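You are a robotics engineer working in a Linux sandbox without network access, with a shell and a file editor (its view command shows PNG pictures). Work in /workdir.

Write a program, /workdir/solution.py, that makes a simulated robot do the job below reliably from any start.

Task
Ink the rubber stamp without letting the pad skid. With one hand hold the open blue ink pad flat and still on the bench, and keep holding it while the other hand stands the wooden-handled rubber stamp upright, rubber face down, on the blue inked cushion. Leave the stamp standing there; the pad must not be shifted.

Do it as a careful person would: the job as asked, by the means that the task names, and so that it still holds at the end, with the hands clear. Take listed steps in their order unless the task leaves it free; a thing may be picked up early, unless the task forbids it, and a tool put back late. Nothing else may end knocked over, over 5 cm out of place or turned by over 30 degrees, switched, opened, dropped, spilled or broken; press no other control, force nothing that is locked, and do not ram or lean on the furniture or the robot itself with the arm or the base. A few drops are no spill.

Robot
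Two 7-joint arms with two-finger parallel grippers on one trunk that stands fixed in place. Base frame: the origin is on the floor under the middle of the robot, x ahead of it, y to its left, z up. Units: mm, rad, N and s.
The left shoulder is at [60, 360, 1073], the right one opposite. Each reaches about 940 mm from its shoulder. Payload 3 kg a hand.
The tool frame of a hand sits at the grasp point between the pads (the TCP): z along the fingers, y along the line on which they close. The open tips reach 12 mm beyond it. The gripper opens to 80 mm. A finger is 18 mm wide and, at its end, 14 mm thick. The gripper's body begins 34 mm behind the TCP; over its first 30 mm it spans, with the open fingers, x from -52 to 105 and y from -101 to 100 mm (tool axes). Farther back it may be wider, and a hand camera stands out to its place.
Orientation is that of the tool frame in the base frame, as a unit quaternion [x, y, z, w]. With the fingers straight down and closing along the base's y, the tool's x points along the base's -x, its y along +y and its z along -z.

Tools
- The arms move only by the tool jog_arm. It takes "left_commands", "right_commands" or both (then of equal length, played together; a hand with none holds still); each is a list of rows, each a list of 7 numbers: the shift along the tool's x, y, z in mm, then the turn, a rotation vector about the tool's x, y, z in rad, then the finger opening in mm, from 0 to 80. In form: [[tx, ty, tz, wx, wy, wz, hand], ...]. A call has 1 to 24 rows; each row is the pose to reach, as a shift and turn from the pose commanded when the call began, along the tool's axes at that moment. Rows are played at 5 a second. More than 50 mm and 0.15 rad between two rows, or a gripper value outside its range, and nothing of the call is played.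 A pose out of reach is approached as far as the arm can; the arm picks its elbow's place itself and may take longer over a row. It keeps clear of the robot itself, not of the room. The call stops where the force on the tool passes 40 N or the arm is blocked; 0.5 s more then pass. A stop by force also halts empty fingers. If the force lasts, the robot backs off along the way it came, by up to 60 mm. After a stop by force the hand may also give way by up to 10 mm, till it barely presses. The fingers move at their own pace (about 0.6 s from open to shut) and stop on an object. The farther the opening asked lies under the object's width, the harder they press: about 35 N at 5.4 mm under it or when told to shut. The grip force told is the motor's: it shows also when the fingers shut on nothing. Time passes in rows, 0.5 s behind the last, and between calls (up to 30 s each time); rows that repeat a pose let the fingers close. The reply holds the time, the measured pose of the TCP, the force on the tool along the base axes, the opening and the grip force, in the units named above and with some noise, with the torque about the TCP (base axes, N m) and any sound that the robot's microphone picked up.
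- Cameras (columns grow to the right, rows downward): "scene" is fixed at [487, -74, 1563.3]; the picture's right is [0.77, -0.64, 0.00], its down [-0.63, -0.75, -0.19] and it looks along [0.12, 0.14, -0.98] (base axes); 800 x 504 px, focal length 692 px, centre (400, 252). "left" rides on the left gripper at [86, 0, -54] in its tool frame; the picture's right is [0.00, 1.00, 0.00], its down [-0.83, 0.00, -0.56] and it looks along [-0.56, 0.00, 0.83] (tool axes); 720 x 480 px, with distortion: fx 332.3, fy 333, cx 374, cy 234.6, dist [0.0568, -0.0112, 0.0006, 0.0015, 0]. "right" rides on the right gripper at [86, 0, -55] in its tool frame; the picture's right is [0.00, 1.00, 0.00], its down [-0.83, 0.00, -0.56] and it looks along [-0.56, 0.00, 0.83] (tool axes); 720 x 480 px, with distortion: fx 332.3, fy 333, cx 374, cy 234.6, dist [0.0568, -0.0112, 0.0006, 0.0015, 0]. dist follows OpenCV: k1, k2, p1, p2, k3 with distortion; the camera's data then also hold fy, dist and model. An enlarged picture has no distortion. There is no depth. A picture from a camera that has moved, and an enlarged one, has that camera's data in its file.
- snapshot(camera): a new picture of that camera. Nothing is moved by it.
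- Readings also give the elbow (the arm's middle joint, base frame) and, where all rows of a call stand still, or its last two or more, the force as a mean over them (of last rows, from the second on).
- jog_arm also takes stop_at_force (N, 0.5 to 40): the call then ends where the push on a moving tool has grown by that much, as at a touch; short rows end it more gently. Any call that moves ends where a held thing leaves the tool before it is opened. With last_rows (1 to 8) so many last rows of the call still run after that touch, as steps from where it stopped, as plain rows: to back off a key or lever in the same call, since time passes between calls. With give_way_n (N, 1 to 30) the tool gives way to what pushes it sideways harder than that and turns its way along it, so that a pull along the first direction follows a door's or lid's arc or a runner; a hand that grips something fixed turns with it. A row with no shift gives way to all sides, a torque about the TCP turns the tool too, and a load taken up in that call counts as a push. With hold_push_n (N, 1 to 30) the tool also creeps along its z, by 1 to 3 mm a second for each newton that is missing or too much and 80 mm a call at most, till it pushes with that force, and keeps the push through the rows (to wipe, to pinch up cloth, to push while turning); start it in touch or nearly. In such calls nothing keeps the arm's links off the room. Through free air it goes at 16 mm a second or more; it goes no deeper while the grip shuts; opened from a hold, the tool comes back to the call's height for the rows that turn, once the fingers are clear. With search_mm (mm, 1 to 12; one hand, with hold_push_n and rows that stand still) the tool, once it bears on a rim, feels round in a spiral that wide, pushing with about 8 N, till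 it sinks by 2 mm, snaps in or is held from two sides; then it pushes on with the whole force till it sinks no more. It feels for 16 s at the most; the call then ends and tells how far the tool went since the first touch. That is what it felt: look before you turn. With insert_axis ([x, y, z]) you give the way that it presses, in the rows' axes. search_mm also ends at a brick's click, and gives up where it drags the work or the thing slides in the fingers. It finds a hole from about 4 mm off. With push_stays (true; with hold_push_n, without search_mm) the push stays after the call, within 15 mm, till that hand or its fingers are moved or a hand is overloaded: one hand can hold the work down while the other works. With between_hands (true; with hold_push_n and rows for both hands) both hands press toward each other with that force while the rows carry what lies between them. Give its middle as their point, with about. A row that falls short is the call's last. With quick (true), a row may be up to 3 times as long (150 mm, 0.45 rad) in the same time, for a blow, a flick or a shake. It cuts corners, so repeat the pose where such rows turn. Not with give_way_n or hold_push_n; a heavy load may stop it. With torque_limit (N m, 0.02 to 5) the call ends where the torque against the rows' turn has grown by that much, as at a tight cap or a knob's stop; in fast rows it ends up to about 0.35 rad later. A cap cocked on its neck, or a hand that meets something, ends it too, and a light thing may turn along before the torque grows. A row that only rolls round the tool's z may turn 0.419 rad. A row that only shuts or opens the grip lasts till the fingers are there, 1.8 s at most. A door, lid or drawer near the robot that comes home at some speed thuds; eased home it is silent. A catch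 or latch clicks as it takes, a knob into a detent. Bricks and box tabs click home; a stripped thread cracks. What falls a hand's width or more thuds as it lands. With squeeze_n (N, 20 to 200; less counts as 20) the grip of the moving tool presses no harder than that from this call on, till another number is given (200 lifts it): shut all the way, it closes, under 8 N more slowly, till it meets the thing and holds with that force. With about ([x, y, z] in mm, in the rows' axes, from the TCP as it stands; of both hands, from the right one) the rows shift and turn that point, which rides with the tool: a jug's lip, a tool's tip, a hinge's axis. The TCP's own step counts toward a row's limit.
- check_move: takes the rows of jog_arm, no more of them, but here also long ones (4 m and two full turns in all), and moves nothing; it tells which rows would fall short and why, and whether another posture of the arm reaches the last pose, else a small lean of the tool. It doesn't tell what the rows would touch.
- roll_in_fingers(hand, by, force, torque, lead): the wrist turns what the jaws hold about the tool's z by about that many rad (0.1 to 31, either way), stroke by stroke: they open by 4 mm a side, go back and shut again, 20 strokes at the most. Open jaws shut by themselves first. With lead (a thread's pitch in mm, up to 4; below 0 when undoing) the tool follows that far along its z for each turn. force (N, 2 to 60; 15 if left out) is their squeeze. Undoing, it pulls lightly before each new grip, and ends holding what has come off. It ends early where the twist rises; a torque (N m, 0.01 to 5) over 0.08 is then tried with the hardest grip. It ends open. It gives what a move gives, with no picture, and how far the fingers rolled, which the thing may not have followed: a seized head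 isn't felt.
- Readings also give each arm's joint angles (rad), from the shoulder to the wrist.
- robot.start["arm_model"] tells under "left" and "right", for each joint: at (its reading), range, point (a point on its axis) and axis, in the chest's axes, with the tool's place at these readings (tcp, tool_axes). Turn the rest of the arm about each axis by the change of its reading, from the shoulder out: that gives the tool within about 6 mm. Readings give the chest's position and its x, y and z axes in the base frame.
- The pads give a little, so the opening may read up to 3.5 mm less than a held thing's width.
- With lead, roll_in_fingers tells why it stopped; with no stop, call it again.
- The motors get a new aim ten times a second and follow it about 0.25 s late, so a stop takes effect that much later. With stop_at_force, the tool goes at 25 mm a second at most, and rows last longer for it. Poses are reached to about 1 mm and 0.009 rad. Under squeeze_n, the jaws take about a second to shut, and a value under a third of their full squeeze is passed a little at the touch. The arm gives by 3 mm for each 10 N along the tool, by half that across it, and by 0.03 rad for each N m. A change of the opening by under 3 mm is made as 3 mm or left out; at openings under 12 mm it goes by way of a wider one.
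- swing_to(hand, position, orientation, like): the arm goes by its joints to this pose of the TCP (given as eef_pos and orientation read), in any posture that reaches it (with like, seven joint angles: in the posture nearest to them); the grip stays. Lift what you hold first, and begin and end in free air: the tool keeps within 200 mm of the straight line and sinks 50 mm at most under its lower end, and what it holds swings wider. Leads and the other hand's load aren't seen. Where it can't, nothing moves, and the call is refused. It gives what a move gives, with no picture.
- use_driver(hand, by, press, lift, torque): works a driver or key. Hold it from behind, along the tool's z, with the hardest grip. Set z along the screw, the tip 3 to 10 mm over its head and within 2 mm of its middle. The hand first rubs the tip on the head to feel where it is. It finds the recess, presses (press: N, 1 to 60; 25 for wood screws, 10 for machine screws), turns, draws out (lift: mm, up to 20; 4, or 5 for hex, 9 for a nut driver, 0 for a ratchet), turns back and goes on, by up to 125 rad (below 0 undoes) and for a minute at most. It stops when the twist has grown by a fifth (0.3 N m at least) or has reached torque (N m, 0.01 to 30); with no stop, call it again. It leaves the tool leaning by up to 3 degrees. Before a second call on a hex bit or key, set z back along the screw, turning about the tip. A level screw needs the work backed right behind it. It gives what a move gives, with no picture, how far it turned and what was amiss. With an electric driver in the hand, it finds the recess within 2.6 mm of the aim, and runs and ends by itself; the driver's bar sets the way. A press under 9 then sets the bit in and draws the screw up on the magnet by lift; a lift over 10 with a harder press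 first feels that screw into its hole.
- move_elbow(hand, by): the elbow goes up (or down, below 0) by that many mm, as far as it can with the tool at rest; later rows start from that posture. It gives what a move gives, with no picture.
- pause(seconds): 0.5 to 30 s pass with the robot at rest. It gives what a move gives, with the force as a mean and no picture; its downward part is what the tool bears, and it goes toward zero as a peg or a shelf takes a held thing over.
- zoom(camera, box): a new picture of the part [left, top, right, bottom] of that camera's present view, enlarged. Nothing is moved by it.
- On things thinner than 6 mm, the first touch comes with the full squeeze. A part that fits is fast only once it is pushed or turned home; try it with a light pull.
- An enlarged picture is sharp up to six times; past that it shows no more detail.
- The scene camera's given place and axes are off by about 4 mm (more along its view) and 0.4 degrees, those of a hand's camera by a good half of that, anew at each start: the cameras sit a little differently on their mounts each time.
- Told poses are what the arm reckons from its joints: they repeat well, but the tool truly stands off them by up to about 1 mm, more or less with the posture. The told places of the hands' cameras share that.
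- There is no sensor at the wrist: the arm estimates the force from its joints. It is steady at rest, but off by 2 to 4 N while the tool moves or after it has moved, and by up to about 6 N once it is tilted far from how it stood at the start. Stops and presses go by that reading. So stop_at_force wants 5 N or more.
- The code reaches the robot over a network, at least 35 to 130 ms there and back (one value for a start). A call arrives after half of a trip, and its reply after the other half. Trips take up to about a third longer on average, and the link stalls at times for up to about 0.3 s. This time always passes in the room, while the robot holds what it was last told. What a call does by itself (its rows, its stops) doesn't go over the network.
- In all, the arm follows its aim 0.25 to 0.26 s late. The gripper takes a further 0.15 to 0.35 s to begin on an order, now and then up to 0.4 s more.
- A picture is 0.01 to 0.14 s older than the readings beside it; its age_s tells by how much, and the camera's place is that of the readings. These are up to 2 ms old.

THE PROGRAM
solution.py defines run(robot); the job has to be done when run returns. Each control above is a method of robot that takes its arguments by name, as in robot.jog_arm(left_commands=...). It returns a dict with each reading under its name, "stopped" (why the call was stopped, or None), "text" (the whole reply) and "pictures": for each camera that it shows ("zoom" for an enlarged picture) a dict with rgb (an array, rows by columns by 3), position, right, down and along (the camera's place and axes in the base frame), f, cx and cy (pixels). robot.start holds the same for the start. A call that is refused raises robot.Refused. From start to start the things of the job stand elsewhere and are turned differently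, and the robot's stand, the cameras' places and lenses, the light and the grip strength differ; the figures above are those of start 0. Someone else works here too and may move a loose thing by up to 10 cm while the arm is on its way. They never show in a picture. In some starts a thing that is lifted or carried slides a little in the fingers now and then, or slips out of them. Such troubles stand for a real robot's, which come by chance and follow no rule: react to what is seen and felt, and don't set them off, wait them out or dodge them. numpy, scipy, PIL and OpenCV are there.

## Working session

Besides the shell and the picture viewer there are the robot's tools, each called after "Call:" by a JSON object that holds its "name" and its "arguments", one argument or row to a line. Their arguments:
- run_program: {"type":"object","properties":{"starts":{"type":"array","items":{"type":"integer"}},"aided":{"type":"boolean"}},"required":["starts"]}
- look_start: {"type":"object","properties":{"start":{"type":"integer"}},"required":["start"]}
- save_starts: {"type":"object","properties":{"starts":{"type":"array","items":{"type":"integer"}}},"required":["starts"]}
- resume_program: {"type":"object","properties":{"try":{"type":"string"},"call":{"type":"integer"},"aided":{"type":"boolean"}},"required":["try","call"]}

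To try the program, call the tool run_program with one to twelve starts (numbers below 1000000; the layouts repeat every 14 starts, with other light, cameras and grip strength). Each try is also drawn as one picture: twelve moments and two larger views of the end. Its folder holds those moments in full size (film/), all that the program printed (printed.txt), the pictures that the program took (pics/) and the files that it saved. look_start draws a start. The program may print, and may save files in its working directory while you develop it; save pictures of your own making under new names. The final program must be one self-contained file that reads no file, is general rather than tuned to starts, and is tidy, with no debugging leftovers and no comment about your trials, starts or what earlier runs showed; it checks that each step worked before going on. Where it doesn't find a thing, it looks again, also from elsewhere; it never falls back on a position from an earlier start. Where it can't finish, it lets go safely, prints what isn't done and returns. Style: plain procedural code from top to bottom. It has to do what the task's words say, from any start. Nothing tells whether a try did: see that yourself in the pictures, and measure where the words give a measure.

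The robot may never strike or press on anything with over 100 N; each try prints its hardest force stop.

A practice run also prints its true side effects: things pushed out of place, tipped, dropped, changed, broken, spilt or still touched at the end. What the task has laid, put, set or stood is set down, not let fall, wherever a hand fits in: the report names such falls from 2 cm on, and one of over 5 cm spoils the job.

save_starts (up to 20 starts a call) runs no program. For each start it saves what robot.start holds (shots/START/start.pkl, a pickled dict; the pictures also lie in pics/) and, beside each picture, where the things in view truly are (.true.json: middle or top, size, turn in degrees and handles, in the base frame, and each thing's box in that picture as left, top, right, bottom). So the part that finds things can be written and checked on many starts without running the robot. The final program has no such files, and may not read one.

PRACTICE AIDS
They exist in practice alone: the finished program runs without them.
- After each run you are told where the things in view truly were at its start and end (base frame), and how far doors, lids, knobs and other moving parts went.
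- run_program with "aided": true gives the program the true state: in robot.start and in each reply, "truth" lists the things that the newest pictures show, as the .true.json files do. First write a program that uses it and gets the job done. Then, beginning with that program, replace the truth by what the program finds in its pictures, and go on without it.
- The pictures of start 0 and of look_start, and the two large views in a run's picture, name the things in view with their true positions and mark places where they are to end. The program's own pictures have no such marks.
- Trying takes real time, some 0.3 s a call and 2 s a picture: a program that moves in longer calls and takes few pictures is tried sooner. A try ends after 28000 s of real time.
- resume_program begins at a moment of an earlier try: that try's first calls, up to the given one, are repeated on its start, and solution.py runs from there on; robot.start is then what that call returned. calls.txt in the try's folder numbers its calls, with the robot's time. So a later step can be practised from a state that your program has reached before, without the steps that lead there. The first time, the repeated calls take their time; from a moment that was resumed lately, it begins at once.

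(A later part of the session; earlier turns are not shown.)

```bash
cd /workdir && cat dev/p4_run.py
```

```text
# ---------------------------------------------------------------- moving

class Setback(Exception):
    """A step didn't work as it should; the job is begun anew."""


def setback_at(job, hand, reason):
    """A setback that also makes later plans avoid the hand's present pose."""
    job["blocked"][hand].append(tool_pose(job, hand))
    return Setback(reason)


def as_rows(origin, poses, opening):
    return [[*to_local(origin, position).tolist(), *Rotation.from_matrix(origin[1].T @ rot).as_rotvec().tolist(),
             float(opening)] for position, rot in poses]


def jog(job, hand, poses, opening, **options):
    """Play the poses as rows of one call; tells why the call was stopped, if it was."""
    job["now"] = job["robot"].jog_arm(**{hand + "_commands": as_rows(tool_pose(job, hand), poses, opening)}, **options)
    stopped, carrier = job["now"]["stopped"], job["carrier"]
    if carrier and ("left the tool" in str(stopped) or job["now"][carrier + "_gripper_width"] < 0.7 * KNOB_WIDTH):
        job["carrier"] = None
        raise Setback("the stamp isn't between the fingers")
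    return stopped


def shares_for(hand, start, end, step):
    """The shares of the way from start to end that make rows of step mm at most, or as small a turn."""
    swing = np.abs(tool_angles(hand, end[1]) - tool_angles(hand, start[1])).sum()
    count = int(max(np.linalg.norm(end[0] - start[0]) / step, swing / min(0.12, step / 200))) + 1
    return np.arange(1, count + 1) / count


def follow(job, hand, poses, opening, step=36.0, **options):
    """Go through the poses on straight legs; gives the pose that the hand has missed, if any."""
    way = []
    for start, end in zip([tool_pose(job, hand), *poses], poses):
        way += zip(*between(hand, start, end, shares_for(hand, start, end, step)))
    for first in range(0, len(way), 24):
        part = way[first:first + 24]
        jog(job, hand, part, opening, **options)
        position, rot = tool_pose(job, hand)
        if np.linalg.norm(position - part[-1][0]) > 10 or angle_between(rot, part[-1][1]) > 0.06:
            return part[-1]
    return None


def move(job, hand, poses, opening, **options):
    missed = follow(job, hand, poses, opening, **options)
    if missed:
        job["blocked"][hand].append(missed)
        raise Setback(f"the {hand} hand didn't get where it should ({job['now']['stopped'] or 'it fell short'})")


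def set_fingers(job, hand, opening):
    jog(job, hand, [tool_pose(job, hand)] * 3, opening)


def lower_to_touch(job, hand, level, leeway=14):
    """Lower the shut hand slowly till it meets something near level; a stop higher up counts only if it repeats."""
    for _ in range(4):
        pose = tool_pose(job, hand)
        before = pose[0][2] - level
        stopped = jog(job, hand, [shifted(pose, -z * UP) for z in np.linspace(0, before + 12, 15)[1:]], 0,
                      stop_at_force=5)
        height = tool_pose(job, hand)[0][2] - level
        if not stopped or height < 5 or before - 1 < height < leeway:
            return bool(stopped)
    return False


def park(job, hand):
    """Take an empty hand straight up from whatever it is near, then back beside the trunk in the plain posture."""
    pose = tool_pose(job, hand)
    if job["bench"] is not None and pose[0][2] < job["bench"] + TRAVEL_HEIGHT:
        opening = np.clip(job["now"][hand + "_gripper_width"], 0, 80)
        move(job, hand, [shifted(pose, 20 * UP), shifted(pose, TRAVEL_HEIGHT * UP)], opening, step=24)
    if np.linalg.norm(pose[0] - PARK[hand][0]) > 10:
        missed = follow(job, hand, [PARK[hand]], 80)
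        if missed and follow(job, hand, [level_with(tool_pose(job, hand), PARK[hand])], 80) and job["now"]["stopped"]:
            raise Setback(f"the {hand} hand can't get clear ({job['now']['stopped']})")
        joints = park_joints(job["arms"][hand])[0]
        if missed or np.abs(job["now"][hand + "_joint angles"] - joints).max() > 0.35:
            job["now"] = job["robot"].swing_to(hand=hand, position=PARK[hand][0].tolist(), like=joints.tolist(),
                                               orientation=Rotation.from_matrix(PARK[hand][1]).as_quat().tolist())


def park_empty_hands(job):
    for hand in sorted(HANDS, key=lambda hand: -tool_pose(job, hand)[0][2]):
        if hand != job["carrier"]:
            park(job, hand)


# ---------------------------------------------------------------- looking

CAMERAS = ("scene", *HANDS)
LOOKOUTS = [(520, 220, 0.0), (700, 260, 0.0), (560, 330, 0.9)]


def as_view(job, picture):
    return read_view(picture, np.vstack([arm_balls(job["arms"][hand], np.array([job["now"][hand + "_joint angles"]]),
                                                   job["now"][hand + "_gripper_width"])[0] for hand in HANDS]))


def look(job, camera):
    return as_view(job, job["robot"].snapshot(camera=camera)["pictures"][camera])


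def look_around(job):
    """Yield all views so far: first with the empty hands parked, then from one lookout after another."""
    park_empty_hands(job)
    views = [look(job, camera) for camera in CAMERAS]
    yield views
    for x, y, yaw in () if job["carrier"] else LOOKOUTS:
        for hand, side in zip(HANDS, (1, -1)):
            move(job, hand, [(np.array([x, side * y, PARK[hand][0][2]]), tool_rot(side * yaw))], 80)
        views += [look(job, hand) for hand in HANDS]
        yield views


def survey(job, views):
    """Find the pad, the stamp, the bench and what else stands on it.

    False if more views are needed: where pad or stamp doesn't show, and for a second look at a lying stamp.
    """
    pads = [pad for pad in (find_pad(view, job["pad"]) for view in views) if pad is not None]
    if job["carrier"]:
        job.update(bare=map_bench(views, job["bench"])[1],
                   stamp=compose(tool_pose(job, job["carrier"]), inverse(job["grasp"])))
        views = [view for view, camera in zip(views, CAMERAS) if camera != job["carrier"]]
    elif pads:
        bench = job["bench"] if job["bench"] is not None else np.median([pad[0][2] for pad in pads])
        inside, bare = map_bench(views, bench)
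        stamp = find_stamp(views, bench, inside, pads[0])
        if stamp is None or (tilt_of(stamp[1]) > 1 and len(views) == len(CAMERAS)):
            return False
        job.update(bench=bench, inside=inside, bare=bare, stamp=stamp)
    if pads:
        job["pad"] = np.append(pads[0][0][:2], job["bench"]), pads[0][1]
        job["clutter"] = map_clutter(job, views)
    return bool(pads)


def cushion_in_sight(view, pad):
    """The share of the cushion that neither robot nor stamp hides, less for a view from low down."""
    spots = to_base(pad, [[x, y, CUSHION_TOP] for x in range(-50, 51, 10) for y in range(-30, 31, 10)])
    sight = view["position"] - spots
    shows = sample(view, view["clear"] * (1 - view["wood"]), spots) > 0.5
    return np.mean(shows * sight[:, 2] / np.linalg.norm(sight, axis=1))


def match_pad(view, pad):
    return fit_shape(view, CUSHION_SHAPE, pad, [4, 4, 3, 0, 0, 0.05], size=200, must_show=0.3)


def signs_of_shift(view, pad):
    """The area in square cm where bare bench shows within the pad's outline, or ink blue beside its cushion."""
    spots = np.column_stack(combinations(np.arange(-150, 151, 5), np.arange(-130, 201, 5), [CUSHION_TOP - 4]))
    points = to_base(pad, spots)
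    green, blue = (sample(view, view[colour] * view["clear"], points) > 0.9 for colour in ("green", "blue"))
    beside = np.any(np.abs(spots[:, :2]) > CUSHION_HALF + 20, 1)
    return 0.25 * np.count_nonzero(green & over_pad(pad, points, -12) | blue & beside)


def check_pad(job, hand):
    """Measure the pad again from a hand, this one first; the far scene camera serves only to bear it out."""
    missed = False
    for camera in (hand, other(hand), "scene"):
        view = look(job, camera)
        sight = cushion_in_sight(view, job["pad"])
        if sight > 0.3:
            pad, contrast = match_pad(view, job["pad"])
            if contrast > 0.77 and np.linalg.norm((pad[0] - job["pad"][0])[:2]) < 20:
                if camera != "scene":
                    job["pad"] = np.append(pad[0][:2], job["bench"]), pad[1]
                return
        missed |= sight > 0.45 or signs_of_shift(view, job["pad"]) > 8
    if missed:
        raise setback_at(job, hand, "the pad isn't where it was")


def check_stamp(job, hand, must_show, farthest):
    """Measure the stamp again from the hand that comes for it; one that lies on the pad may slope."""
    tip = 0.1 if tilt_of(job["stamp"][1]) > 1 and over_pad(job["pad"], to_base(job["stamp"], KNOB / 2), 40) else 0
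    stamp, contrast = fit_shape(look(job, hand), STAMP_SHAPE, job["stamp"], [5, 5, 5, tip, tip, 0.12],
                                KNOB, size=150, must_show=must_show)
    if contrast < 0.6 or np.linalg.norm(stamp[0] - job["stamp"][0]) > farthest:
        raise setback_at(job, hand, "the stamp isn't where it was")
    job["stamp"] = stamp
    return stamp


def check_grasp(job):
    """Measure how the stamp sits in the fingers, where it may have slid."""
    view, tool = look(job, job["carrier"]), tool_pose(job, job["carrier"])
    stamp, contrast = fit_shape(view, STAMP_SHAPE, compose(tool, inverse(job["grasp"])),
                                [3, 3, 3, 0.08, 0.08, 0.08], KNOB, size=150, must_show=0.5)
    if contrast > 0.6:
        job["grasp"] = compose(inverse(stamp), tool)


# ---------------------------------------------------------------- the steps of the job

def within_reach(job, plan):
    """Ask the robot whether both arms can go the plan's ways."""
    stamper, holder = plan["stamper"], other(plan["stamper"])
    tool, pick = tool_pose(job, stamper), compose(job["stamp"], plan["grasp"])
    fetch = [tool] * 3 if job["carrier"] else [tool, shifted(pick, TRAVEL_HEIGHT * UP), pick]
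    if "hold" in plan:
        hold, down = compose(job["pad"], plan["hold"]), compose(compose(job["pad"], plan["goal"]), plan["grasp"])
        keys = {stamper: fetch + [shifted(down, plan["aside"] + 20 * UP)] * 3 + [down, leaving(down, plan["aside"])[0]],
                holder: [PARK[holder]] * 4 + [shifted(hold, TRAVEL_HEIGHT * UP)] + [hold] * 3}
    else:
        down = compose(plan["goal"], plan["grasp"])
        keys = {stamper: fetch + [untipped(stamper, carry_start(job, plan["grasp"]), down, plan["tip_from"]), down],
                holder: [PARK[holder]] * 5}
    commands = {}
    for hand, poses in keys.items():
        origin = tool_pose(job, hand)
        legs = [between(hand, a, b, [1 / 3, 2 / 3, 1]) for a, b in zip([origin, *poses], poses)]
        commands[hand + "_commands"] = as_rows(origin, [pose for leg in legs for pose in zip(*leg)],
                                               KNOB_WIDTH if hand == stamper else 0)
    return "fall short" not in job["robot"].check_move(**commands)["text"]


def first_in_reach(job, plans, otherwise=None):
    return next((plan for plan in plans if within_reach(job, plan)), otherwise)


def choose_plan(job):
    """The cheapest plan, or None. Where the stamp's present place makes it hard, the plan is to restand it first."""
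    plan = first_in_reach(job, list_plans(job))
    if plan is None or (plan["cost"] > 140 and job["restands"] < 2):
        pairs = cheapest(pair for hand in HANDS for pair in list_pairs(job, hand, np.zeros(len(GRASP_ROTS))))
        if pairs and (plan is None or pairs[0]["cost"] + 100 < plan["cost"]):
            return first_in_reach(job, list_restands(job, pairs[0]), plan)
    return plan


def clear_of_tray(job, pick):
    """The grasp of a knob that lies on the pad's tray is raised so far that the fingertips don't scrape the pad."""
    lowest = to_base(pick, [[x, y, 12] for x in (-9, 9) for y in (-40, 40)])[:, 2].min()
    lack, spare = job["bench"] + CUSHION_TOP + 8 - lowest, pick[0][2] - job["bench"] - CUSHION_TOP - 6
    return shifted(pick, np.clip(min(lack, spare), 0, 8) * UP)


def pick_up_stamp(job, hand, grasp):
    """Take the stamp by its knob. Round a lying one the fingers come down half shut, to miss what is beside it."""
    hover, opening = (22, KNOB_WIDTH + 8) if tilt_of(job["stamp"][1]) > 1 else (0, 80)
    park(job, other(hand))
    move(job, hand, approach(compose(job["stamp"], grasp)), 80)
    stamp = check_stamp(job, hand, must_show=0.7, farthest=35)
    move(job, hand, [shifted(compose(stamp, grasp), hover * UP)], 80, step=10, stop_at_force=9)
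    stamp = check_stamp(job, hand, must_show=0.3, farthest=14)
    if hover:
        set_fingers(job, hand, opening)
    move(job, hand, [clear_of_tray(job, compose(stamp, grasp))], opening, step=10, stop_at_force=9)
    if tilt_of(stamp[1]) < 0.5 and not over_pad(job["pad"], stamp[0], 30):
        job["bench"] = job["pad"][0][2] = stamp[0][2]
    set_fingers(job, hand, 0)
    job.update(carrier=hand, grasp=compose(inverse(stamp), tool_pose(job, hand)))
    move(job, hand, [lifted(stamp, job["grasp"])], 0, step=10)


def carry_to(job, end):
    """Take the stamp along, low over the bench but higher over the pad, which a sliding stamp would drag."""
    hand, poses = job["carrier"], []
    start = tool_pose(job, hand)
    for pose in zip(*between(hand, start, end, shares_for(hand, start, end, 20))):
        face = compose(pose, inverse(job["grasp"]))[0]
        lack = max(job["bench"] + CUSHION_TOP + CARRY_HEIGHT - face[2], 0)
        poses.append(shifted(pose, lack * over_pad(job["pad"], face, 40) * UP))
    move(job, hand, poses, 0)


def let_go(job):
    hand, job["carrier"] = job["carrier"], None
    set_fingers(job, hand, RELEASE_OPENING)
    if job["now"][hand + "_gripper_width"] < KNOB_WIDTH + 12:
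        set_fingers(job, hand, 80)


def put_on_bench(job, plan):
    """Put the stamp on a bare part of the bench, where it can be taken with a better grasp."""
    hand = plan["stamper"]
    if not job["carrier"]:
        pick_up_stamp(job, hand, plan["grasp"])
    end = compose(plan["goal"], job["grasp"])
    carry_to(job, untipped(hand, tool_pose(job, hand), end, plan["tip_from"]))
    for _ in range(2):
        carry_to(job, lifted(plan["goal"], job["grasp"]))
        check_grasp(job)
    if not lower_to_touch(job, hand, compose(plan["goal"], job["grasp"])[0][2], leeway=25):
        raise Setback("the stamp didn't meet the bench")
    let_go(job)
    job["restands"] += 1


def hold_pad(job, plan):
    """Come down on the pad, looking at it till the last, and press on it with the shut fingertips."""
    hand = plan["holder"]
    for height in (TRAVEL_HEIGHT, 45):
        move(job, hand, [shifted(compose(job["pad"], plan["hold"]), height * UP)], 80)
        check_pad(job, hand)
    hold = compose(job["pad"], plan["hold"])
    set_fingers(job, hand, 0)
    check_pad(job, hand)
    move(job, hand, [shifted(hold, 22 * UP)], 0, step=12)
    if not lower_to_touch(job, hand, hold[0][2]):
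        raise setback_at(job, hand, "the fingers didn't meet the pad")
    tool = tool_pose(job, hand)
    jog(job, hand, [tool] * 8, 0, hold_push_n=HOLD_FORCE, push_stays=True, insert_axis=(-UP @ tool[1]).tolist())


def stand_on_cushion(job, plan):
    """Bring the stamp's face over the cushion, aim again from there and set it down while the pad is held."""
    hand, holder = plan["stamper"], plan["holder"]
    for _ in range(2):
        check_grasp(job)
        if angle_between(job["grasp"][1], plan["grasp"][1]) > 0.22:
            raise Setback("the stamp has turned in the fingers")
        check_pad(job, hand)
        goal = compose(job["pad"], plan["goal"])
        rot = goal[1] @ plan["grasp"][1]
        down = goal[0] - rot @ inverse(job["grasp"])[0], rot
        over = shifted(down, (CARRY_HEIGHT - CUSHION_TOP) * UP)
        move(job, hand, [level_with(tool_pose(job, hand), over), over], 0, step=16)
    if job["now"][holder + "_wrist_force"][2] < HOLD_FORCE / 2:
        raise setback_at(job, holder, "the pad isn't held")
    if not lower_to_touch(job, hand, down[0][2]):
        raise setback_at(job, holder, "the stamp didn't meet the cushion")
    let_go(job)
    job["placed"] = plan["goal"]


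def ink_stamp(job, plan):
    """Fetch the stamp, hold the pad, stand the stamp on it; whatever happens, the hands part in due order."""
    stamper, holder = plan["stamper"], plan["holder"]
    if not job["carrier"]:
        pick_up_stamp(job, stamper, plan["grasp"])
    down = compose(compose(job["pad"], plan["goal"]), plan["grasp"])
    over = shifted(down, (CARRY_HEIGHT - CUSHION_TOP) * UP)
    carry_to(job, shifted(over, plan["aside"]))
    try:
        hold_pad(job, plan)
        try:
            stand_on_cushion(job, plan)
        finally:
            pose = tool_pose(job, stamper)
            if job["carrier"]:
                high = shifted(over, 10 * UP)
                move(job, stamper, [level_with(pose, high), shifted(high, plan["aside"])], 0, step=16)
            else:
                move(job, stamper, leaving(pose, down[0] + plan["aside"] - pose[0]), RELEASE_OPENING, step=16)
                park(job, stamper)
    finally:
        park(job, holder)


def stamp_stands_on_cushion(job):
    for views in look_around(job):
        view = max(views, key=lambda view: cushion_in_sight(view, job["pad"]))
        if cushion_in_sight(view, job["pad"]) > 0.45:
            break
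    pad, pad_contrast = match_pad(view, job["pad"])
    stamp, stamp_contrast = fit_shape(view, STAMP_SHAPE, compose(pad, job["placed"]), [4, 4, 0, 0, 0, 0.1], size=150)
    face = to_local(pad, to_base(stamp, FACE))[:, :2]
    return min(pad_contrast, stamp_contrast) > 0.7 and np.all(np.abs(face) < CUSHION_HALF)


def free_hands(job):
    """Set a held stamp down, on a bare place if one is in reach, and park both hands."""
    plan = first_in_reach(job, list_restands(job, None)) if job["carrier"] else None
    if plan:
        put_on_bench(job, plan)
    elif job["carrier"]:
        lower_to_touch(job, job["carrier"], job["bench"] + KNOB_WIDTH / 2)
        let_go(job)
    park_empty_hands(job)


def run(robot):
    arms = {hand: read_arm(robot.start, hand) for hand in HANDS}
    job = dict(robot=robot, now=robot.start, arms=arms, bench=None, pad=None, carrier=None, placed=None, restands=0,
               free=False, taken=False, blocked={hand: [] for hand in HANDS},
               parked={hand: arm_balls(arms[hand], park_joints(arms[hand]), 80) for hand in HANDS})
    found = survey(job, [as_view(job, robot.start["pictures"][camera]) for camera in CAMERAS])
    for attempt in range(24):
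        try:
            if not job["placed"]:
                if not (found and attempt == 0) and not any(survey(job, views) for views in look_around(job)):
                    free_hands(job)
                    raise Setback("the pad or the stamp isn't to be seen")
                plan = choose_plan(job)
                if plan is None:
                    free_hands(job)
                    raise Setback("there is no way for both hands to work at the pad, as things lie")
                if "hold" not in plan:
                    put_on_bench(job, plan)
                    continue
                ink_stamp(job, plan)
            if stamp_stands_on_cushion(job):
                print("Done: the stamp stands on the cushion.")
                return
            job["placed"] = None
            raise Setback("the stamp doesn't stand on the cushion")
        except (Setback, robot.Refused) as setback:
            print("Setback:", setback)
    try:
        free_hands(job)
    except (Setback, robot.Refused) as setback:
        print("Setback:", setback)
    print("Not done: the stamp has not been stood on the cushion of the held pad.")
```

```bash
cd /workdir && cat dev/p2_arm.py
```

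```text
# ---------------------------------------------------------------- the arms' shape and reach

FINGERS_DOWN = np.diag([-1.0, 1.0, -1.0])
YAW_FROM = {"left": np.radians(-245), "right": np.radians(-115)}

# Balls (x, y, z, radius) that wrap the right hand and one shut finger, in the tool frame. The left is mirrored.
HAND_BALLS = np.array(
    [[0, y, -54, 26] for y in range(-80, 81, 20)]
    + [[0, y, -84, 32 - abs(y) / 13] for y in range(-81, 82, 27)]
    + [[-39, y, z, 17] for y in (-11, 11) for z in (-55, -75)]
    + [[95, 0, -65, 24], [68, 0, -78, 13], [46, 0, -87, 13]]
    + [[0, -70, -130, 29], [0, -45, -132, 32], [0, 60, -110, 17], [0, 88, -106, 19]]
    + [[0, 0, z, 48] for z in (-135, -165, -200, -235)], float)
FINGER_BALLS = np.array([[0, 7, 3, 13], [0, 13, -13, 14], [0, 19, -27, 15]], float)
ARM_RADII = np.array([58, 62, 60, 56, 56, 68, 70, 72, 75], float)


def tool_rot(yaw, lean=0.0, roll=0.0):
    """Fingers down, turned by yaw; a positive lean tips the hand back over its camera, a roll tips it sideways."""
    return Rotation.from_euler("ZYX", np.stack(np.broadcast_arrays(yaw, -lean, roll), -1)).as_matrix() @ FINGERS_DOWN


def tool_angles(hand, rot):
    """Yaw, lean and roll of a tool; the yaw is counted within the span that this wrist can turn."""
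    rot = rot @ FINGERS_DOWN
    yaw = YAW_FROM[hand] + (yaw_of(rot) - YAW_FROM[hand]) % (2 * np.pi)
    return np.array([yaw, np.arcsin(rot[..., 2, 0].clip(-1, 1)), np.arctan2(rot[..., 2, 1], rot[..., 2, 2])])


def between(hand, start, end, shares):
    """Poses on the straight way from start to end, turning the way round that the wrist can."""
    first, last = tool_angles(hand, start[1]), tool_angles(hand, end[1])
    return start[0] + np.outer(shares, end[0] - start[0]), tool_rot(*(first + np.outer(shares, last - first)).T)


def read_arm(start, hand):
    model = {key: np.array(value, float) for key, value in start["arm_model"][hand].items()}
    chest, axes = np.array(start["chest position"]), np.array(start["chest axes"])
    return dict(hand=hand, at=model["at"], range=model["range"], axis=model["axis"] @ axes,
                point=chest + model["point"] @ axes, tcp=chest + model["tcp"] @ axes,
                tool=(model["tool_axes"] @ axes).T)


def forward(arm, joints):
    """For rows of joint angles: the tool's positions and rotations, and each joint's point and axis."""
    rot, shift = np.tile(np.eye(3), (len(joints), 1, 1)), np.zeros((len(joints), 3))
    points, axes = [], []
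    for point, axis, change in zip(arm["point"], arm["axis"], (joints - arm["at"]).T):
        points.append(rot @ point + shift)
        axes.append(rot @ axis)
        rot = rot @ Rotation.from_rotvec(change[:, None] * axis).as_matrix()
        shift = points[-1] - rot @ point
    return rot @ arm["tcp"] + shift, rot @ arm["tool"], np.stack(points, 1), np.stack(axes, 1)


def solve_arm(arm, positions, rots):
    """Joint angles for tool poses, and a cost that grows near the arm's limits (inf: out of reach)."""
    low, high = arm["range"].T + [[0.12], [-0.12]]
    low[3] = 0.62
    sight = positions - arm["point"][0]
    bearing = np.arctan2(sight[:, 1], sight[:, 0])
    joints = np.tile([0, 0.8, 0, 1.6, 0, 0.7, 0], (len(positions), 1))
    joints[:, 0] = bearing * np.sign(arm["axis"][0, 2])
    joints[:, 6] = (tool_angles(arm["hand"], rots)[0] - bearing) * np.sign(-arm["axis"][0, 2])
    for _ in range(22):
        joints = joints.clip(low, high)
        position, rot, points, axes = forward(arm, joints)
        error = np.hstack([(positions - position) / 300,
                           Rotation.from_matrix(rots @ rot.transpose(0, 2, 1)).as_rotvec()])
        rates = np.concatenate([np.cross(axes, position[:, None] - points) / 300, axes], 2)
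        pull = (rates @ error[..., None])[..., 0]
        rates[((joints <= low) & (pull < 0)) | ((joints >= high) & (pull > 0))] = 0
        step = (rates @ np.linalg.solve(rates.transpose(0, 2, 1) @ rates + 0.003 * np.eye(6), error[..., None]))[..., 0]
        joints = joints + step / np.maximum(1, np.abs(step).max(1, keepdims=True) / 0.4)
    joints = joints.clip(low, high)
    room = np.minimum(joints - low, high - joints)
    cost = 25 * ((0.35 - room).clip(0) / 0.35).sum(1) + 3 * np.abs(joints[:, 2])
    return joints, np.where(np.linalg.norm(error, axis=1) < 0.006, cost, np.inf)


def arm_balls(arm, joints, opening):
    """Balls that wrap the hand, wrist and forearm at rows of joint angles."""
    position, rot, points, axes = forward(arm, joints)
    mirror, finger = np.sign(arm["axis"][0, 2]), FINGER_BALLS + [0, opening / 2, 0, 0]
    hand = np.vstack([HAND_BALLS * [1, mirror, 1, 1], finger, finger * [1, -1, 1, 1]])
    elbow, wrist, side = points[:, 3], points[:, 4], axes[:, 5] * mirror
    back = axes[:, 4] * np.sign(np.sum(axes[:, 4] * (elbow - wrist), 1, keepdims=True))
    links = [(wrist + position - 207 * rot[:, :, 2]) / 2, wrist, wrist + 72 * side,
             *(wrist + 72 * side + length * back for length in (70, 140)),
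             *(wrist + length * back for length in (210, 280)), (wrist + 300 * back + elbow) / 2, elbow]
    centres = np.hstack([position[:, None] + hand[:, :3] @ rot.transpose(0, 2, 1), np.stack(links, 1)])
    radii = np.broadcast_to(np.concatenate([hand[:, 3], ARM_RADII]), centres.shape[:2])
    return np.dstack([centres, radii])


def gaps(these, those):
    """The least distance between each set of balls in these and each set in those."""
    flat = those.reshape(-1, 4)
    return np.array([(cdist(balls[:, :3], flat[:, :3]) - balls[:, 3:] - flat[:, 3]).min(0)
                     .reshape(len(those), -1).min(1) for balls in these])


def stamp_balls(stamp):
    """Balls that wrap the stamp: one set for each of its places."""
    centres = to_base(stamp, [[-18, 0, 9], [0, 0, 9], [18, 0, 9], [0, 0, 36], KNOB]).reshape(-1, 5, 3)
    return np.dstack([centres, np.tile([21, 18, 21, 12, 17], (len(centres), 1))])


def map_clutter(job, views):
    """Points where other things may stand: no camera has yet seen the bench or the floor through them.

    High up, thin parts count only beside tall, thick ones; alone they are the lines of sight to flat things.
    """
    heights = np.arange(12, 260, 16.0)
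    cells, votes = grid(job["bench"] + heights)[::2, ::2], 0
    for view in views:
        sight = cells - view["position"]
        landing = cells + sight * (job["bench"] - cells[..., 2:]) / sight[..., 2:].clip(None, -1)
        shows = sample(view, view["clear"], cells) > 0.99
        doubt = np.ones((2 * int(0.007 * view["f"]) + 1,) * 2)
        green = sample(view, cv2.erode(view["green"], doubt), cells) > 0.3
        floor = (grid_value(job["inside"], landing) < 10) & (landing[..., 0] < cells[..., 0])
        job["free"] |= shows & (green | floor & (sample(view, view["wood"], cells) > 0.5))
        votes += np.int32(shows & (sample(view, view["green"], cells) < 0.3))
    on_bench = ndimage.maximum_filter1d(job["inside"], int(500 / CELL), axis=1)[::2, ::2, None] > 20
    at_stamp = (np.linalg.norm(cells[..., :2] - to_base(job["stamp"], KNOB / 2)[:2], axis=-1) < 60) & (heights < 85)
    job["taken"] |= (votes > 0) & on_bench
    job["taken"] &= ~(job["free"] | at_stamp | over_pad(job["pad"], cells, 20))
    thick = job["taken"].copy()
    for level in np.flatnonzero(heights > 85):
        thick[..., level] = ndimage.binary_opening(thick[..., level - 1] & thick[..., level], np.ones((5, 5)))
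    beside_tall = ndimage.maximum_filter(thick[..., heights > 185].any(-1), 17)
    return cKDTree(cells[thick | job["taken"] & (votes > 1) & beside_tall[..., None]])
```

```bash
cd /workdir && cat dev/p1_see.py
```

```text
"""Hold the open ink pad down with one hand and stand the rubber stamp on its cushion with the other.

Lengths are in mm, angles in rad, forces in N. A pose is a pair (position, rotation matrix).
"""
import cv2
import numpy as np
from scipy import ndimage
from scipy.optimize import minimize
from scipy.spatial import cKDTree
from scipy.spatial.distance import cdist
from scipy.spatial.transform import Rotation

UP = np.array([0.0, 0.0, 1.0])
HANDS = ("left", "right")
CIRCLE = np.radians(np.arange(0, 360, 15))

# The pad's frame lies on the bench under the cushion's middle: x along the hinge, y toward the lid.
CUSHION_HALF = np.array([50.6, 31.5])
CUSHION_TOP = 14.0
PAD_HALF = np.array([55.0, 72.0])
LID_MIDDLE = 72.0
LID_FLOOR = 4.0
CUSHION_SHAPE = dict(colour="blue", labels=[],
                     parts=[np.array([[*CUSHION_HALF * (i, j), CUSHION_TOP] for i in (-1, 1) for j in (-1, 1)])])

# The stamp's frame lies in the middle of its rubber face: x along the block, z up the handle.
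KNOB = np.array([0.0, 0.0, 62.0])
KNOB_WIDTH = 32.0
FACE = np.array([[29 * i, 14 * j, 0] for i in (-1, 1) for j in (-1, 1)])
BLOCK = np.array([[x * i, y * j, z] for i in (-1, 1) for j in (-1, 1) for x, y, z in
                  [(29, 14, 3), (30.6, 14, 4), (29, 15.6, 4), (30.6, 14, 16), (29, 15.6, 16), (29, 14, 18)]])
NECK, PEAR = (np.array([[r * np.cos(a), r * np.sin(a), z] for z, r in profile for a in np.arange(16) * np.pi / 8])
              for profile in ([(17, 8.5), (35, 7.3)],
                              [(35, 7.3), (54, 14.6), (61, 15.5), (67, 14.7), (72, 12.3), (75.6, 7.8), (77.5, 2)]))
STAMP_SHAPE = dict(colour="wood", parts=[BLOCK, NECK, PEAR],
                   labels=[np.array([[x, y, z] for x in (-27, 27) for z in (6, 17)]) for y in (-15.6, 15.6)])

CELL = 5.0
GRID_X, GRID_Y = np.arange(300, 1200, CELL), np.arange(-750, 750, CELL)


# ---------------------------------------------------------------- geometry

def turn(axis, angle):
    return Rotation.from_euler(axis, angle).as_matrix()


def yaw_of(rot):
    return np.arctan2(rot[..., 1, 0], rot[..., 0, 0])


def tilt_of(rot):
    return np.arccos(np.clip(rot[2, 2], -1, 1))


def angle_between(a, b):
    return Rotation.from_matrix(a.T @ b).magnitude()


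def to_base(pose, points):
    return pose[0] + np.asarray(points) @ pose[1].T


def to_local(pose, points):
    return (np.asarray(points) - pose[0]) @ pose[1]


def compose(a, b):
    return to_base(a, b[0]), a[1] @ b[1]


def inverse(pose):
    return -pose[0] @ pose[1], pose[1].T


def shifted(pose, by):
    return pose[0] + by, pose[1]


def level_with(pose, other_pose):
    return np.append(pose[0][:2], other_pose[0][2]), pose[1]


def over_pad(pad, points, margin):
    return np.all(np.abs(to_local(pad, points)[..., :2] - [0, LID_MIDDLE / 2]) < PAD_HALF + margin, -1)


def combinations(*choices):
    """Every way to take one of each of the choices, as one array for each."""
    picks = np.indices([len(choice) for choice in choices]).reshape(len(choices), -1)
    return [np.asarray(choice)[pick] for choice, pick in zip(choices, picks)]


# ---------------------------------------------------------------- seeing

def ramp(value, low, high):
    return np.clip((value - low) / (high - low), 0, 1)


def read_view(picture, robot_balls):
    """A picture with maps of how wooden, ink blue, bench green and grey each pixel is, and if the robot hides it."""
    r, g, b = cv2.split(cv2.GaussianBlur(picture["rgb"].astype(np.float32), (0, 0), 0.7))
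    total = r + g + b + 30
    warmth = (r - (g + b) / 2) / total
    wood = ramp(warmth, 0.02, 0.08) * ramp(cv2.dilate(warmth, np.ones((5, 5))), 0.055, 0.085)
    blue = ramp((b - g) / total, 0.05, 0.085)
    green = ramp((g - r) / total, 0.01, 0.04) * (1 - blue)
    grey = (1 - wood) * (1 - blue) * (1 - green)
    blue *= ramp((b - g) / (cv2.dilate(b - g, np.ones((7, 7))).clip(1)), 0.2, 0.7)

    rows, columns = np.mgrid[2:r.shape[0]:4, 2:r.shape[1]:4]
    sight = rays(picture, np.dstack([columns, rows]))
    centres, radii = robot_balls[:, :3] - picture["position"], 1.1 * robot_balls[:, 3] + 1
    tangents = np.sum(centres ** 2, 1) - radii ** 2
    ahead = tangents > 45 ** 2
    hidden = sight @ centres[ahead].T > np.outer(np.linalg.norm(sight, axis=1), np.sqrt(tangents[ahead]))
    clear = cv2.resize(np.float32(~hidden.any(1)).reshape(rows.shape), r.shape[::-1])
    clear[[0, -1]] = clear[:, [0, -1]] = 0
    return dict(picture, wood=wood, blue=blue, green=green, grey=grey, clear=clear)


def project(view, points):
    """Pixels of points in the base frame; what lies behind the camera lands far off the picture."""
    ray = np.asarray(points) - view["position"]
    depth = np.maximum(ray @ view["along"], 1e-3)
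    x, y = np.clip(ray @ view["right"] / depth, -2, 2), np.clip(ray @ view["down"] / depth, -2, 2)
    k1, k2, p1, p2, k3 = view.get("dist", np.zeros(5))
    r2 = x * x + y * y
    gain = 1 + r2 * (k1 + r2 * (k2 + r2 * k3))
    x, y = (x * gain + 2 * p1 * x * y + p2 * (r2 + 2 * x * x),
            y * gain + 2 * p2 * x * y + p1 * (r2 + 2 * y * y))
    return np.stack([view["f"] * x + view["cx"], view.get("fy", view["f"]) * y + view["cy"]], -1)


def rays(view, pixels):
    lens = np.array([[view["f"], 0, view["cx"]], [0, view.get("fy", view["f"]), view["cy"]], [0, 0, 1]])
    flat = cv2.undistortPoints(np.asarray(pixels, float).reshape(-1, 1, 2), lens,
                               np.asarray(view.get("dist", np.zeros(5)), float))[:, 0]
    return view["along"] + flat @ np.array([view["right"], view["down"]])


def sample(view, image, points):
    """The image's values where the points show, nan outside the picture."""
    u, v = np.moveaxis(project(view, points), -1, 0)
    return ndimage.map_coordinates(image, [v, u], order=1, cval=np.nan)


def fit_shape(view, shape, pose, free, about=np.zeros(3), size=110, must_show=1.0):
    """Move a shape's outline onto the patch of its colour, starting at pose.

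    free holds the first search step for x, y, z and for turns about the base's axes (0: fixed).
    Returns the pose and its contrast: 1 where all inside has the colour and nothing around has.
    Labels don't count, nor do hidden parts, as long as the share must_show is in sight.
    """
    pieces = shape["parts"] + shape["labels"]
    points, cuts = np.vstack(pieces) - about, np.cumsum([len(piece) for piece in pieces])[:-1]
    pivot, free = to_base(pose, about), np.array(free, float)
    pixels = project(view, to_base(pose, points + about))
    scale = size / max(np.ptp(pixels, axis=0).max(), 1)
    corner = (pixels.min(0) + pixels.max(0)) / 2 - size / scale
    warp = np.column_stack([scale * np.eye(2), -scale * corner])
    tint, clear, wood = (cv2.warpAffine(view[key], warp, (2 * size, 2 * size))
                         for key in (shape["colour"], "clear", "wood"))
    patch = np.dstack([tint, np.maximum(tint, clear * (1 - wood))])
    brush = cv2.getStructuringElement(cv2.MORPH_ELLIPSE, (size // 14 * 2 + 1,) * 2)

    def posed(steps):
        change = np.zeros(6)
        change[free > 0] = steps * free[free > 0]
        return pivot + change[:3], Rotation.from_rotvec(change[3:]).as_matrix() @ pose[1]

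    def contrast(steps):
        mask = np.zeros(tint.shape, np.uint8)
        for k, piece in enumerate(np.split((project(view, to_base(posed(steps), points)) - corner) * scale, cuts)):
            hull = cv2.convexHull(np.int32((piece - 0.5 * np.sign(piece - piece.mean(0))) * 16))
            cv2.fillConvexPoly(mask, hull, 2 if k < len(shape["parts"]) else 1, cv2.LINE_8, 4)
        within, around = cv2.mean(patch, mask // 2), cv2.mean(patch, cv2.dilate(mask, brush) * (mask == 0))
        return within[0] / max(within[1], must_show) - around[0] / max(around[1], must_show)

    steps = np.zeros(np.count_nonzero(free))
    for reach in (1.0, -0.4) if len(steps) else ():
        simplex = np.vstack([steps, steps + reach * np.eye(len(steps))])
        steps = minimize(lambda s: 0.003 * s @ s - contrast(s), steps, method="Nelder-Mead", options=dict(
            initial_simplex=simplex, xatol=0.04, fatol=0.002, maxfev=60 * len(steps))).x
    position, rot = posed(steps)
    return (position - rot @ about, rot), contrast(steps)


def lid_greyness(view, pad):
    spots = [[x, LID_MIDDLE + y, LID_FLOOR] for x in range(-45, 46, 9) for y in range(-10, 27, 6)]
    return np.nan_to_num(sample(view, view["grey"], to_base(pad, spots)), nan=0.5).mean()


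def find_pad(view, last_seen):
    """The pad's pose from its blue cushion and the grey lid beside it, or None.

    The pose last_seen gives the bench's height, and the lid's side where the lid is hidden.
    While it is None, the cushion has to show whole: its size then tells its distance.
    """
    patches = cv2.morphologyEx(np.uint8(view["blue"] > 0.5), cv2.MORPH_OPEN, np.ones((3, 3)))
    best, best_contrast = None, 0.7
    for outline in cv2.findContours(patches, cv2.RETR_EXTERNAL, cv2.CHAIN_APPROX_SIMPLE)[0]:
        sight, cut_off = rays(view, outline), view["clear"][outline[..., 1], outline[..., 0]].min() < 0.5
        if cv2.contourArea(outline) < 250 or sight[:, 2].max() > -0.15 or (cut_off and not last_seen):
            continue
        middle, sides, angle = cv2.minAreaRect(np.float32(sight[:, :2] / -sight[:, 2:]))
        drop = np.sqrt(4 * CUSHION_HALF.prod() / (sides[0] * sides[1]))
        if last_seen:
            drop = view["position"][2] - last_seen[0][2] - CUSHION_TOP
        guess = (view["position"] + drop * np.array([*middle, -1]) - CUSHION_TOP * UP,
                 turn("z", np.radians(angle + (90 if sides[1] > sides[0] else 0))))
        pad, contrast = fit_shape(view, CUSHION_SHAPE, guess, [3, 3, 6, 0, 0, 0.05], size=200,
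                                  must_show=0.6 if last_seen else 1.0)
        flipped = pad[0], pad[1] @ turn("z", np.pi)
        lead = lid_greyness(view, pad) - lid_greyness(view, flipped)
        if last_seen and np.linalg.norm(pad[0] - last_seen[0]) < 110:
            lead += 0.4 * pad[1][:, 1] @ last_seen[1][:, 1]
        if contrast > best_contrast and abs(lead) > 0.25:
            best, best_contrast = (pad if lead > 0 else flipped), contrast
    return best


def grid(heights):
    """Points over the whole reach of the arms, by x, y and height."""
    return np.stack(np.meshgrid(GRID_X, GRID_Y, heights, indexing="ij"), -1)


def grid_value(table, points):
    points = np.asarray(points)
    index = [(points[..., 0] - GRID_X[0]) / CELL, (points[..., 1] - GRID_Y[0]) / CELL]
    return ndimage.map_coordinates(table, np.reshape(index, (2, -1)), order=1).reshape(points.shape[:-1])


def map_bench(views, bench):
    """For each cell of the grid, how far it lies inside the bench top, and inside its bare green parts."""
    cells = grid([bench])[:, :, 0]
    green = np.any([sample(view, view["green"], cells) > 0.9 for view in views], 0)
    labels, count = ndimage.label(ndimage.binary_opening(green, np.ones((5, 5))))
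    top = np.zeros(green.shape, np.uint8)
    if count:
        largest = labels == 1 + np.argmax(np.bincount(labels.ravel())[1:])
        cv2.fillConvexPoly(top, cv2.convexHull(cv2.findNonZero(np.uint8(largest))), 1)
    inside = ndimage.distance_transform_edt(top) - ndimage.distance_transform_edt(1 - top)
    return CELL * inside, CELL * ndimage.distance_transform_edt(green & (top > 0))


def match_stamp(view, stamp):
    return fit_shape(view, STAMP_SHAPE, stamp, [6, 6, 0, 0, 0, 0.25], KNOB / 2, size=70)


def list_stamps(view, bench, inside, pad):
    """Poses in which the stamp, standing or lying, fits a wooden patch on the bench or on the pad's tray."""
    cells = grid([bench + 15])[:, :, 0]
    wood = np.nan_to_num(sample(view, view["wood"], cells)) * (inside > 0)
    spot = ndimage.gaussian_filter(wood, 13 / CELL) - ndimage.gaussian_filter(wood, 45 / CELL)
    peaks = (spot == ndimage.maximum_filter(spot, 11)) & (spot > 0.2)
    standing = [(0.0, turn("z", yaw)) for yaw in CIRCLE[:12:2]]
    lying = [[(lift, turn("z", yaw) @ fallen) for yaw in CIRCLE[::2]]
             for lift, fallen in ((16.0, turn("x", np.pi / 2)), (30.0, turn("y", 1.84)))]
    matches = []
    for cell in cells[peaks][np.argsort(-spot[peaks])[:8]]:
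        sight = cell - view["position"]
        for ways in (standing, *lying):
            guesses = []
            for lift, rot in ways:
                for middle in np.outer([12, 30, 52], rot[:, 2]):
                    low, high = (cell + sight * (bench + ground + lift + middle[2] - cell[2]) / sight[2] - middle
                                 for ground in (0, CUSHION_TOP))
                    on_tray = np.all(np.abs(to_local(pad, high + rot @ KNOB / 3)[:2]) < CUSHION_HALF + 5)
                    guesses.append(fit_shape(view, STAMP_SHAPE, (high if on_tray else low, rot), np.zeros(6), size=50))
            matches += [match_stamp(view, guess[0]) for guess in sorted(guesses, key=lambda guess: -guess[1])[:2]
                        if guess[1] > 0.35]
    return [stamp for stamp, contrast in matches if contrast > 0.65]


def find_stamp(views, bench, inside, pad):
    """The stamp's pose that all views together bear out best, or None. Off the pad, it has to show more clearly."""
    rated = [(np.linalg.norm([max(match_stamp(other_view, stamp)[1], 0) for other_view in views], 5), stamp)
             for view in views for stamp in list_stamps(view, bench, inside, pad)]
    return max((pair for pair in rated if pair[0] > 0.74 or over_pad(pad, pair[1][0], 40)),
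               key=lambda pair: pair[0], default=(0, None))[1]
```

```bash
cd /workdir && cat dev/dbg.py; cat dev/t24.py; sed -n 100,135p runs/054_start194/calls.txt | cut -c1-200; cat runs/054_start194/printed.txt | head -60
```

```text
# ---- development wrappers
_T={}
import builtins as _b
def print(*a):
    with open('log.txt','a') as f: _b.print(*a,file=f)
    s=str(a[0])
    if not s.startswith(('[','    fit','STATE','PLAN')): _b.print(*a)
np.set_printoptions(suppress=True)
def _truth():
    t=_T.get('truth') or []
    st=[a for a in t if a['name']=='rubber stamp']; top=[a for a in t if a['name']=='ink pad' and 'top' in a]
    return (st[0] if st else None),(top[0] if top else None)
class _Proxy:
    def __init__(s,r): s.r=r; s.start=r.start; s.Refused=r.Refused; s.n=0; _T['truth']=r.start.get('truth')
    def __getattr__(s,name):
        f=getattr(s.r,name)
        def g(**kw):
            r=f(**kw); s.n+=1
            if r.get('truth') and r.get('pictures'): _T['truth']=r['truth']
            if name=='check_move': print(f'[{s.n}] check:',r['text'][:300])
            elif name in('jog_arm','pause','swing_to','move_elbow'):
                hs=[h for h in HANDS if h+'_commands' in kw or kw.get('hand')==h] or HANDS
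                o={k:v for k,v in kw.items() if 'commands' not in k and k not in('insert_axis','position','orientation','like')}
                for h in hs: print(f"[{s.n}] {r['time']:.1f} {h[0]} n{len(kw.get(h+'_commands',[]))} {r[h+'_eef_pos']} F{r[h+'_wrist_force']} w{r[h+'_gripper_width']} g{r[h+'_grip_force']} q{np.round(r[h+'_joint angles'],1).tolist()}".replace(', ',' '),o or '',(r['stopped'] or '')[:75], ('| other %s F%s press %s'%(r[other(h)+'_eef_pos'],r[other(h)+'_wrist_force'],r.get(other(h)+'_still pressing with')) if r.get(other(h)+'_still pressing with') else ''), {k:v for k,v in r.items() if 'sound' in k or 'heard' in k} or '')
            return r
        return g
_look=look
def look(job,camera):
    v=_look(job,camera); v['name']=camera; v['truth']=_T.get('truth'); return v
_fit=fit_shape
def fit_shape(view,shape,pose,free,*a,**k):
    p,c=_fit(view,shape,pose,free,*a,**k); colour=shape['colour']
    if k.get('size',0)>=150:
        if view.get('truth'): _T['truth']=view['truth']
        st,top=_truth(); e=''
        if colour=='wood':
            if st: e='err %s yaw %.0f true tilt %s'%((to_base(p,[0,0,39])-st['centre']).round(1),(np.degrees(yaw_of(p[1]))-st['yaw']+90)%180-90,st['tilt'])
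        else:
            e='sight %.2f '%cushion_in_sight(view,pose)
            if top: e+='err %s yaw %.1f'%((p[0]+14*UP-top['top']).round(1),(np.degrees(yaw_of(p[1]))-top['yaw']+90)%180-90)
        _T['n']=_T.get('n',0)+1
        print('    fit%02d'%_T['n'],view.get('name',''),colour,p[0].round(1),'yaw %.0f tilt %.1f c %.2f'%(np.degrees(yaw_of(p[1])),np.degrees(tilt_of(p[1])),c),'moved',(p[0]-pose[0]).round(1),e)
        im=view['rgb'].copy()
        for part in shape['parts']: cv2.polylines(im,[cv2.convexHull(np.int32(project(view,to_base(p,part))*16))],True,(255,0,255),1,cv2.LINE_AA,4)
        cv2.imwrite('fit%02d.jpg'%_T['n'],im[...,::-1])
    return p,c
_choose=choose_plan
def choose_plan(job):
    P=_choose(job); A=lambda h,R:np.degrees(tool_angles(h,R)).round()
    print('STATE pad',job['pad'][0].round(),round(np.degrees(yaw_of(job['pad'][1]))),'stamp',job['stamp'][0].round(),'tilt',round(np.degrees(tilt_of(job['stamp'][1]))),'carrier',job['carrier'])
    if P is None: print('PLAN none'); return P
    if 'hold' not in P:
        S=P['stamper']; print('PLAN restand',S,'cost %.0f'%P['cost'],'pick',A(S,job['stamp'][1]@P['grasp'][1]),'set',A(S,P['goal'][1]@P['grasp'][1]),'at',P['goal'][0].round()); return P
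    S,H=P['stamper'],P['holder']
    print('PLAN',S,'cost %.0f'%P['cost'],'pick',A(S,job['stamp'][1]@P['grasp'][1]),'set',A(S,job['pad'][1]@P['goal'][1]@P['grasp'][1]),'hold',A(H,job['pad'][1]@P['hold'][1]),P['hold'][0].round(),'goal',P['goal'][0],'aside',P['aside'].round(),'bench %.1f'%job['bench'])
    return P
_run=run
def run(robot):
    r=_Proxy(robot)
    if 'scene' not in r.start.get('pictures',{}): r.start=dict(r.start,pictures={c:robot.snapshot(camera=c)['pictures'][c] for c in CAMERAS})
    _run(r)
MODE=None
_ink=ink_stamp
def ink_stamp(job,plan):
    if MODE in('drop','lay') and not _T.get('dropped'):
        _T['dropped']=1; h=plan['stamper']
        rng=np.random.default_rng(int(abs(job['pad'][0][0]*1000))%10000)
        pick_up_stamp(job,h,plan['grasp'])
        down = compose(compose(job["pad"], plan["goal"]), plan["grasp"]); wait=shifted(down,plan['aside']+16*UP)
        for _ in range(200):
            P,R=between(h,tool_pose(job,h),wait,[rng.uniform(.2,1)]); st=compose((P[0],R[0]),inverse(job['grasp']))
            R0=R[0]
            if MODE=='lay': R0=turn('z',rng.uniform(-1.2,1.2))@R0; st=compose((P[0],R0),inverse(job['grasp']))
            a=rng.choice([0,np.pi])+rng.uniform(-.3,.3); ax=st[1]@[np.cos(a),np.sin(a),0]
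            R2=Rotation.from_rotvec(ax*(0.6 if MODE=='drop' else 0.95)).as_matrix()@R0
            P2=P[0]-(25*UP if MODE=='lay' else 0)
            if judge(job,h,P2[None],R2[None],80)[0][0]<60 and abs(R2[2,1])<0.6: break
        move(job,h,[(P[0],R0),(P[0],R2),(P2,R2)],0,step=24)
        job['carrier']=None; set_fingers(job,h,80)
        raise Setback('test drop')
    return _ink(job,plan)
_low=lower_to_touch
def lower_to_touch(job,hand,level,**k):
    if MODE=='over' and hand==job['carrier'] and not _T.get('dropped'):
        _T['dropped']=1; job['carrier']=None; set_fingers(job,hand,RELEASE_OPENING); raise Setback('test drop')
    return _low(job,hand,level,**k)

_cp=check_pad
_rv=read_view
def read_view(picture,balls):
    v=_rv(picture,balls); v['raw']=(picture,balls); return v
def check_pad(job,hand,*a,**k):
    import pickle,sys
    if _T.get('dump',DUMP):
        out=[]
        for cam in (hand,other(hand),'scene'):
            v=look(job,cam); p,b=v['raw']; p=dict(p); p['rgb']=cv2.imencode('.png',p['rgb'],[cv2.IMWRITE_PNG_COMPRESSION,1])[1]; out.append((cam,p,b))
        _T['k']=_T.get('k',0)+1
        pickle.dump(dict(views=out,pad=job['pad'],truth=_truth(),caller=sys._getframe(1).f_code.co_name),open('chk%02d.pkl'%_T['k'],'wb'))
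    return _cp(job,hand,*a,**k)
DUMP=False
_mc=map_clutter
def map_clutter(job,views):
    tree=_mc(job,views); d=tree.data
    im=np.zeros((1500,900,3),np.uint8)
    for x,y,z in d[np.argsort(d[:,2])]: cv2.rectangle(im,(int(x-305),int(745-y)),(int(x-296),int(754-y)),tuple(int(c) for c in cv2.applyColorMap(np.uint8([[min(255,z-job['bench'])]]),cv2.COLORMAP_JET)[0,0]),-1)
    im[cv2.resize(np.uint8(abs(job['inside'])<6).T[::-1],(900,1500))>0]=255
    cv2.polylines(im,[np.int32([(p[0]-300,750-p[1]) for p in to_base(job['pad'],[[-55,-36,0],[55,-36,0],[55,108,0],[-55,108,0]])])],True,(0,255,0),3)
    cv2.circle(im,(int(job['stamp'][0][0]-300),int(750-job['stamp'][0][1])),18,(0,150,255) if not job['carrier'] else (255,0,255),-1)
    _T['m']=_T.get('m',0)+1; cv2.imwrite('map%02d.png'%_T['m'],cv2.resize(im,(300,500),interpolation=cv2.INTER_AREA))
    return tree
from common import *
A=lambda h,R:np.degrees(tool_angles(h,R)).round()
def mkjob(start,run,names,pad,restands=0):
    s=pickle.load(open(f'/workdir/shots/{start}/start.pkl','rb'))
    arms={h:read_arm(s,h) for h in HANDS}; now=dict(s)
    job=dict(free=False,taken=False,now=now,arms=arms,bench=720.,pad=pad,carrier=None,placed=None,restands=restands,blocked={h:[] for h in HANDS},parked={h:arm_balls(arms[h],park_joints(arms[h]),80) for h in HANDS})
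    views=[]
    for k,n in enumerate(names):
        if k in(0,3,5,7):
            for h,side in zip(HANDS,(1,-1)):
                if k==0: p=PARK[h]
                else: x,y,yaw=LOOKOUTS[(k-3)//2]; p=(np.array([x,side*y,1050.]),tool_rot(side*yaw))
                now[h+'_eef_pos']=p[0]; now[h+'_orientation']=Rotation.from_matrix(p[1]).as_quat(); now[h+'_joint angles']=solve_arm(arms[h],p[0][None],p[1][None])[0][0]
        views.append(as_view(job,load(f'/workdir/runs/{run}/pics/{n}')))
    print('survey',survey(job,views),'stamp',job['stamp'][0].round(),'knob',to_base(job['stamp'],KNOB).round()); return job,views
def room(job,S,poses,op):
    c,b=judge_way(job,S,poses,op); r=job['clutter'].query(b[...,:3])[0]-b[...,3]; i=np.unravel_index(r.argmin(),r.shape)
    return 'room %.0f at %s'%(r.min(),b[i].round())
def show(job,o):
    S=o['stamper']; pk=compose(job['stamp'],o['grasp'])
    print(S,'hold' in o,round(o['cost']),'pick',A(S,pk[1]),room(job,S,[*approach(pk),pk],80),end=' ')
    if 'hold' in o: print(); return
    st,en=carry_start(job,o['grasp']),lifted(o['goal'],o['grasp'])
    print('| goal',o['goal'][0].round(),A(S,en[1]),'lying' if tilt_of(o['goal'][1])>1 else 'stand',o['tip_from'],room(job,S,[st,untipped(S,st,en,o['tip_from']),en],32))
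def report(job):
    for o in list_plans(job)[:4]: show(job,o)
    pairs = cheapest(pair for hand in HANDS for pair in list_pairs(job, hand, np.zeros(len(GRASP_ROTS))))
    for o in list_restands(job,pairs[0]): show(job,o)
if __name__=='__main__':
    pad=(np.array([735,-68,720.]),turn('z',np.radians(34)))
    for k,names in enumerate((['017_scene','018_left','019_right','023_left','024_right'],['054_scene','055_left','056_right','060_left','061_right'],['072_scene','073_left','074_right','078_left','079_right'])):
        job,views=mkjob(153,'045_start153',names,pad,min(k,1)); report(job)
    d=job['clutter'].data
    im=np.zeros((1500,900,3),np.uint8)
    for x,y,z in d[np.argsort(d[:,2])]: cv2.rectangle(im,(int(x-305),int(745-y)),(int(x-296),int(754-y)),(255,int(min(255,(z-720))),0),-1)
    cv2.circle(im,(733-300,750+498),70,(0,255,255),1)
    im[cv2.resize(np.uint8(abs(job['inside'])<6).T[::-1],(900,1500))>0]=255
    Image.fromarray(im).resize((540,900)).save('/workdir/pics/a.png')
100 296.5 s check_move
101 296.5 s check_move
102 306.5 s check_move
103 310.3 s jog_arm
104 310.3 s snapshot
105 313.4 s jog_arm
106 313.4 s snapshot
107 314.4 s jog_arm
108 316.5 s jog_arm
109 317.9 s jog_arm
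110 319.2 s jog_arm
111 319.9 s jog_arm
112 320.0 s snapshot
113 321.0 s jog_arm
114 321.1 s snapshot
115 324.2 s jog_arm
116 325.4 s jog_arm
117 326.9 s jog_arm
118 328.7 s jog_arm
119 332.2 s jog_arm
120 333.6 s swing_to
121 333.6 s snapshot
122 333.8 s snapshot
123 333.9 s snapshot
124 354.1 s check_move
125 354.2 s check_move
126 354.2 s check_move
127 354.3 s check_move
128 354.4 s check_move
129 354.4 s check_move
130 354.4 s check_move
131 354.5 s check_move
132 354.6 s check_move
133 354.6 s check_move
134 354.6 s check_move
135 354.7 s check_move
Setback: the stamp isn't between the fingers
Setback: the stamp isn't between the fingers
Setback: the stamp isn't between the fingers
Setback: the stamp isn't between the fingers
Setback: the stamp isn't between the fingers
Setback: the stamp isn't between the fingers
Setback: the stamp isn't between the fingers
Setback: the stamp isn't between the fingers
Setback: the stamp isn't between the fingers
Setback: the stamp isn't between the fingers
Setback: the stamp isn't between the fingers
Setback: the stamp isn't between the fingers
Setback: the stamp isn't between the fingers
Setback: the stamp isn't between the fingers
Setback: the stamp isn't between the fingers
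Not done: the stamp has not been stood on the cushion of the held pad.
```

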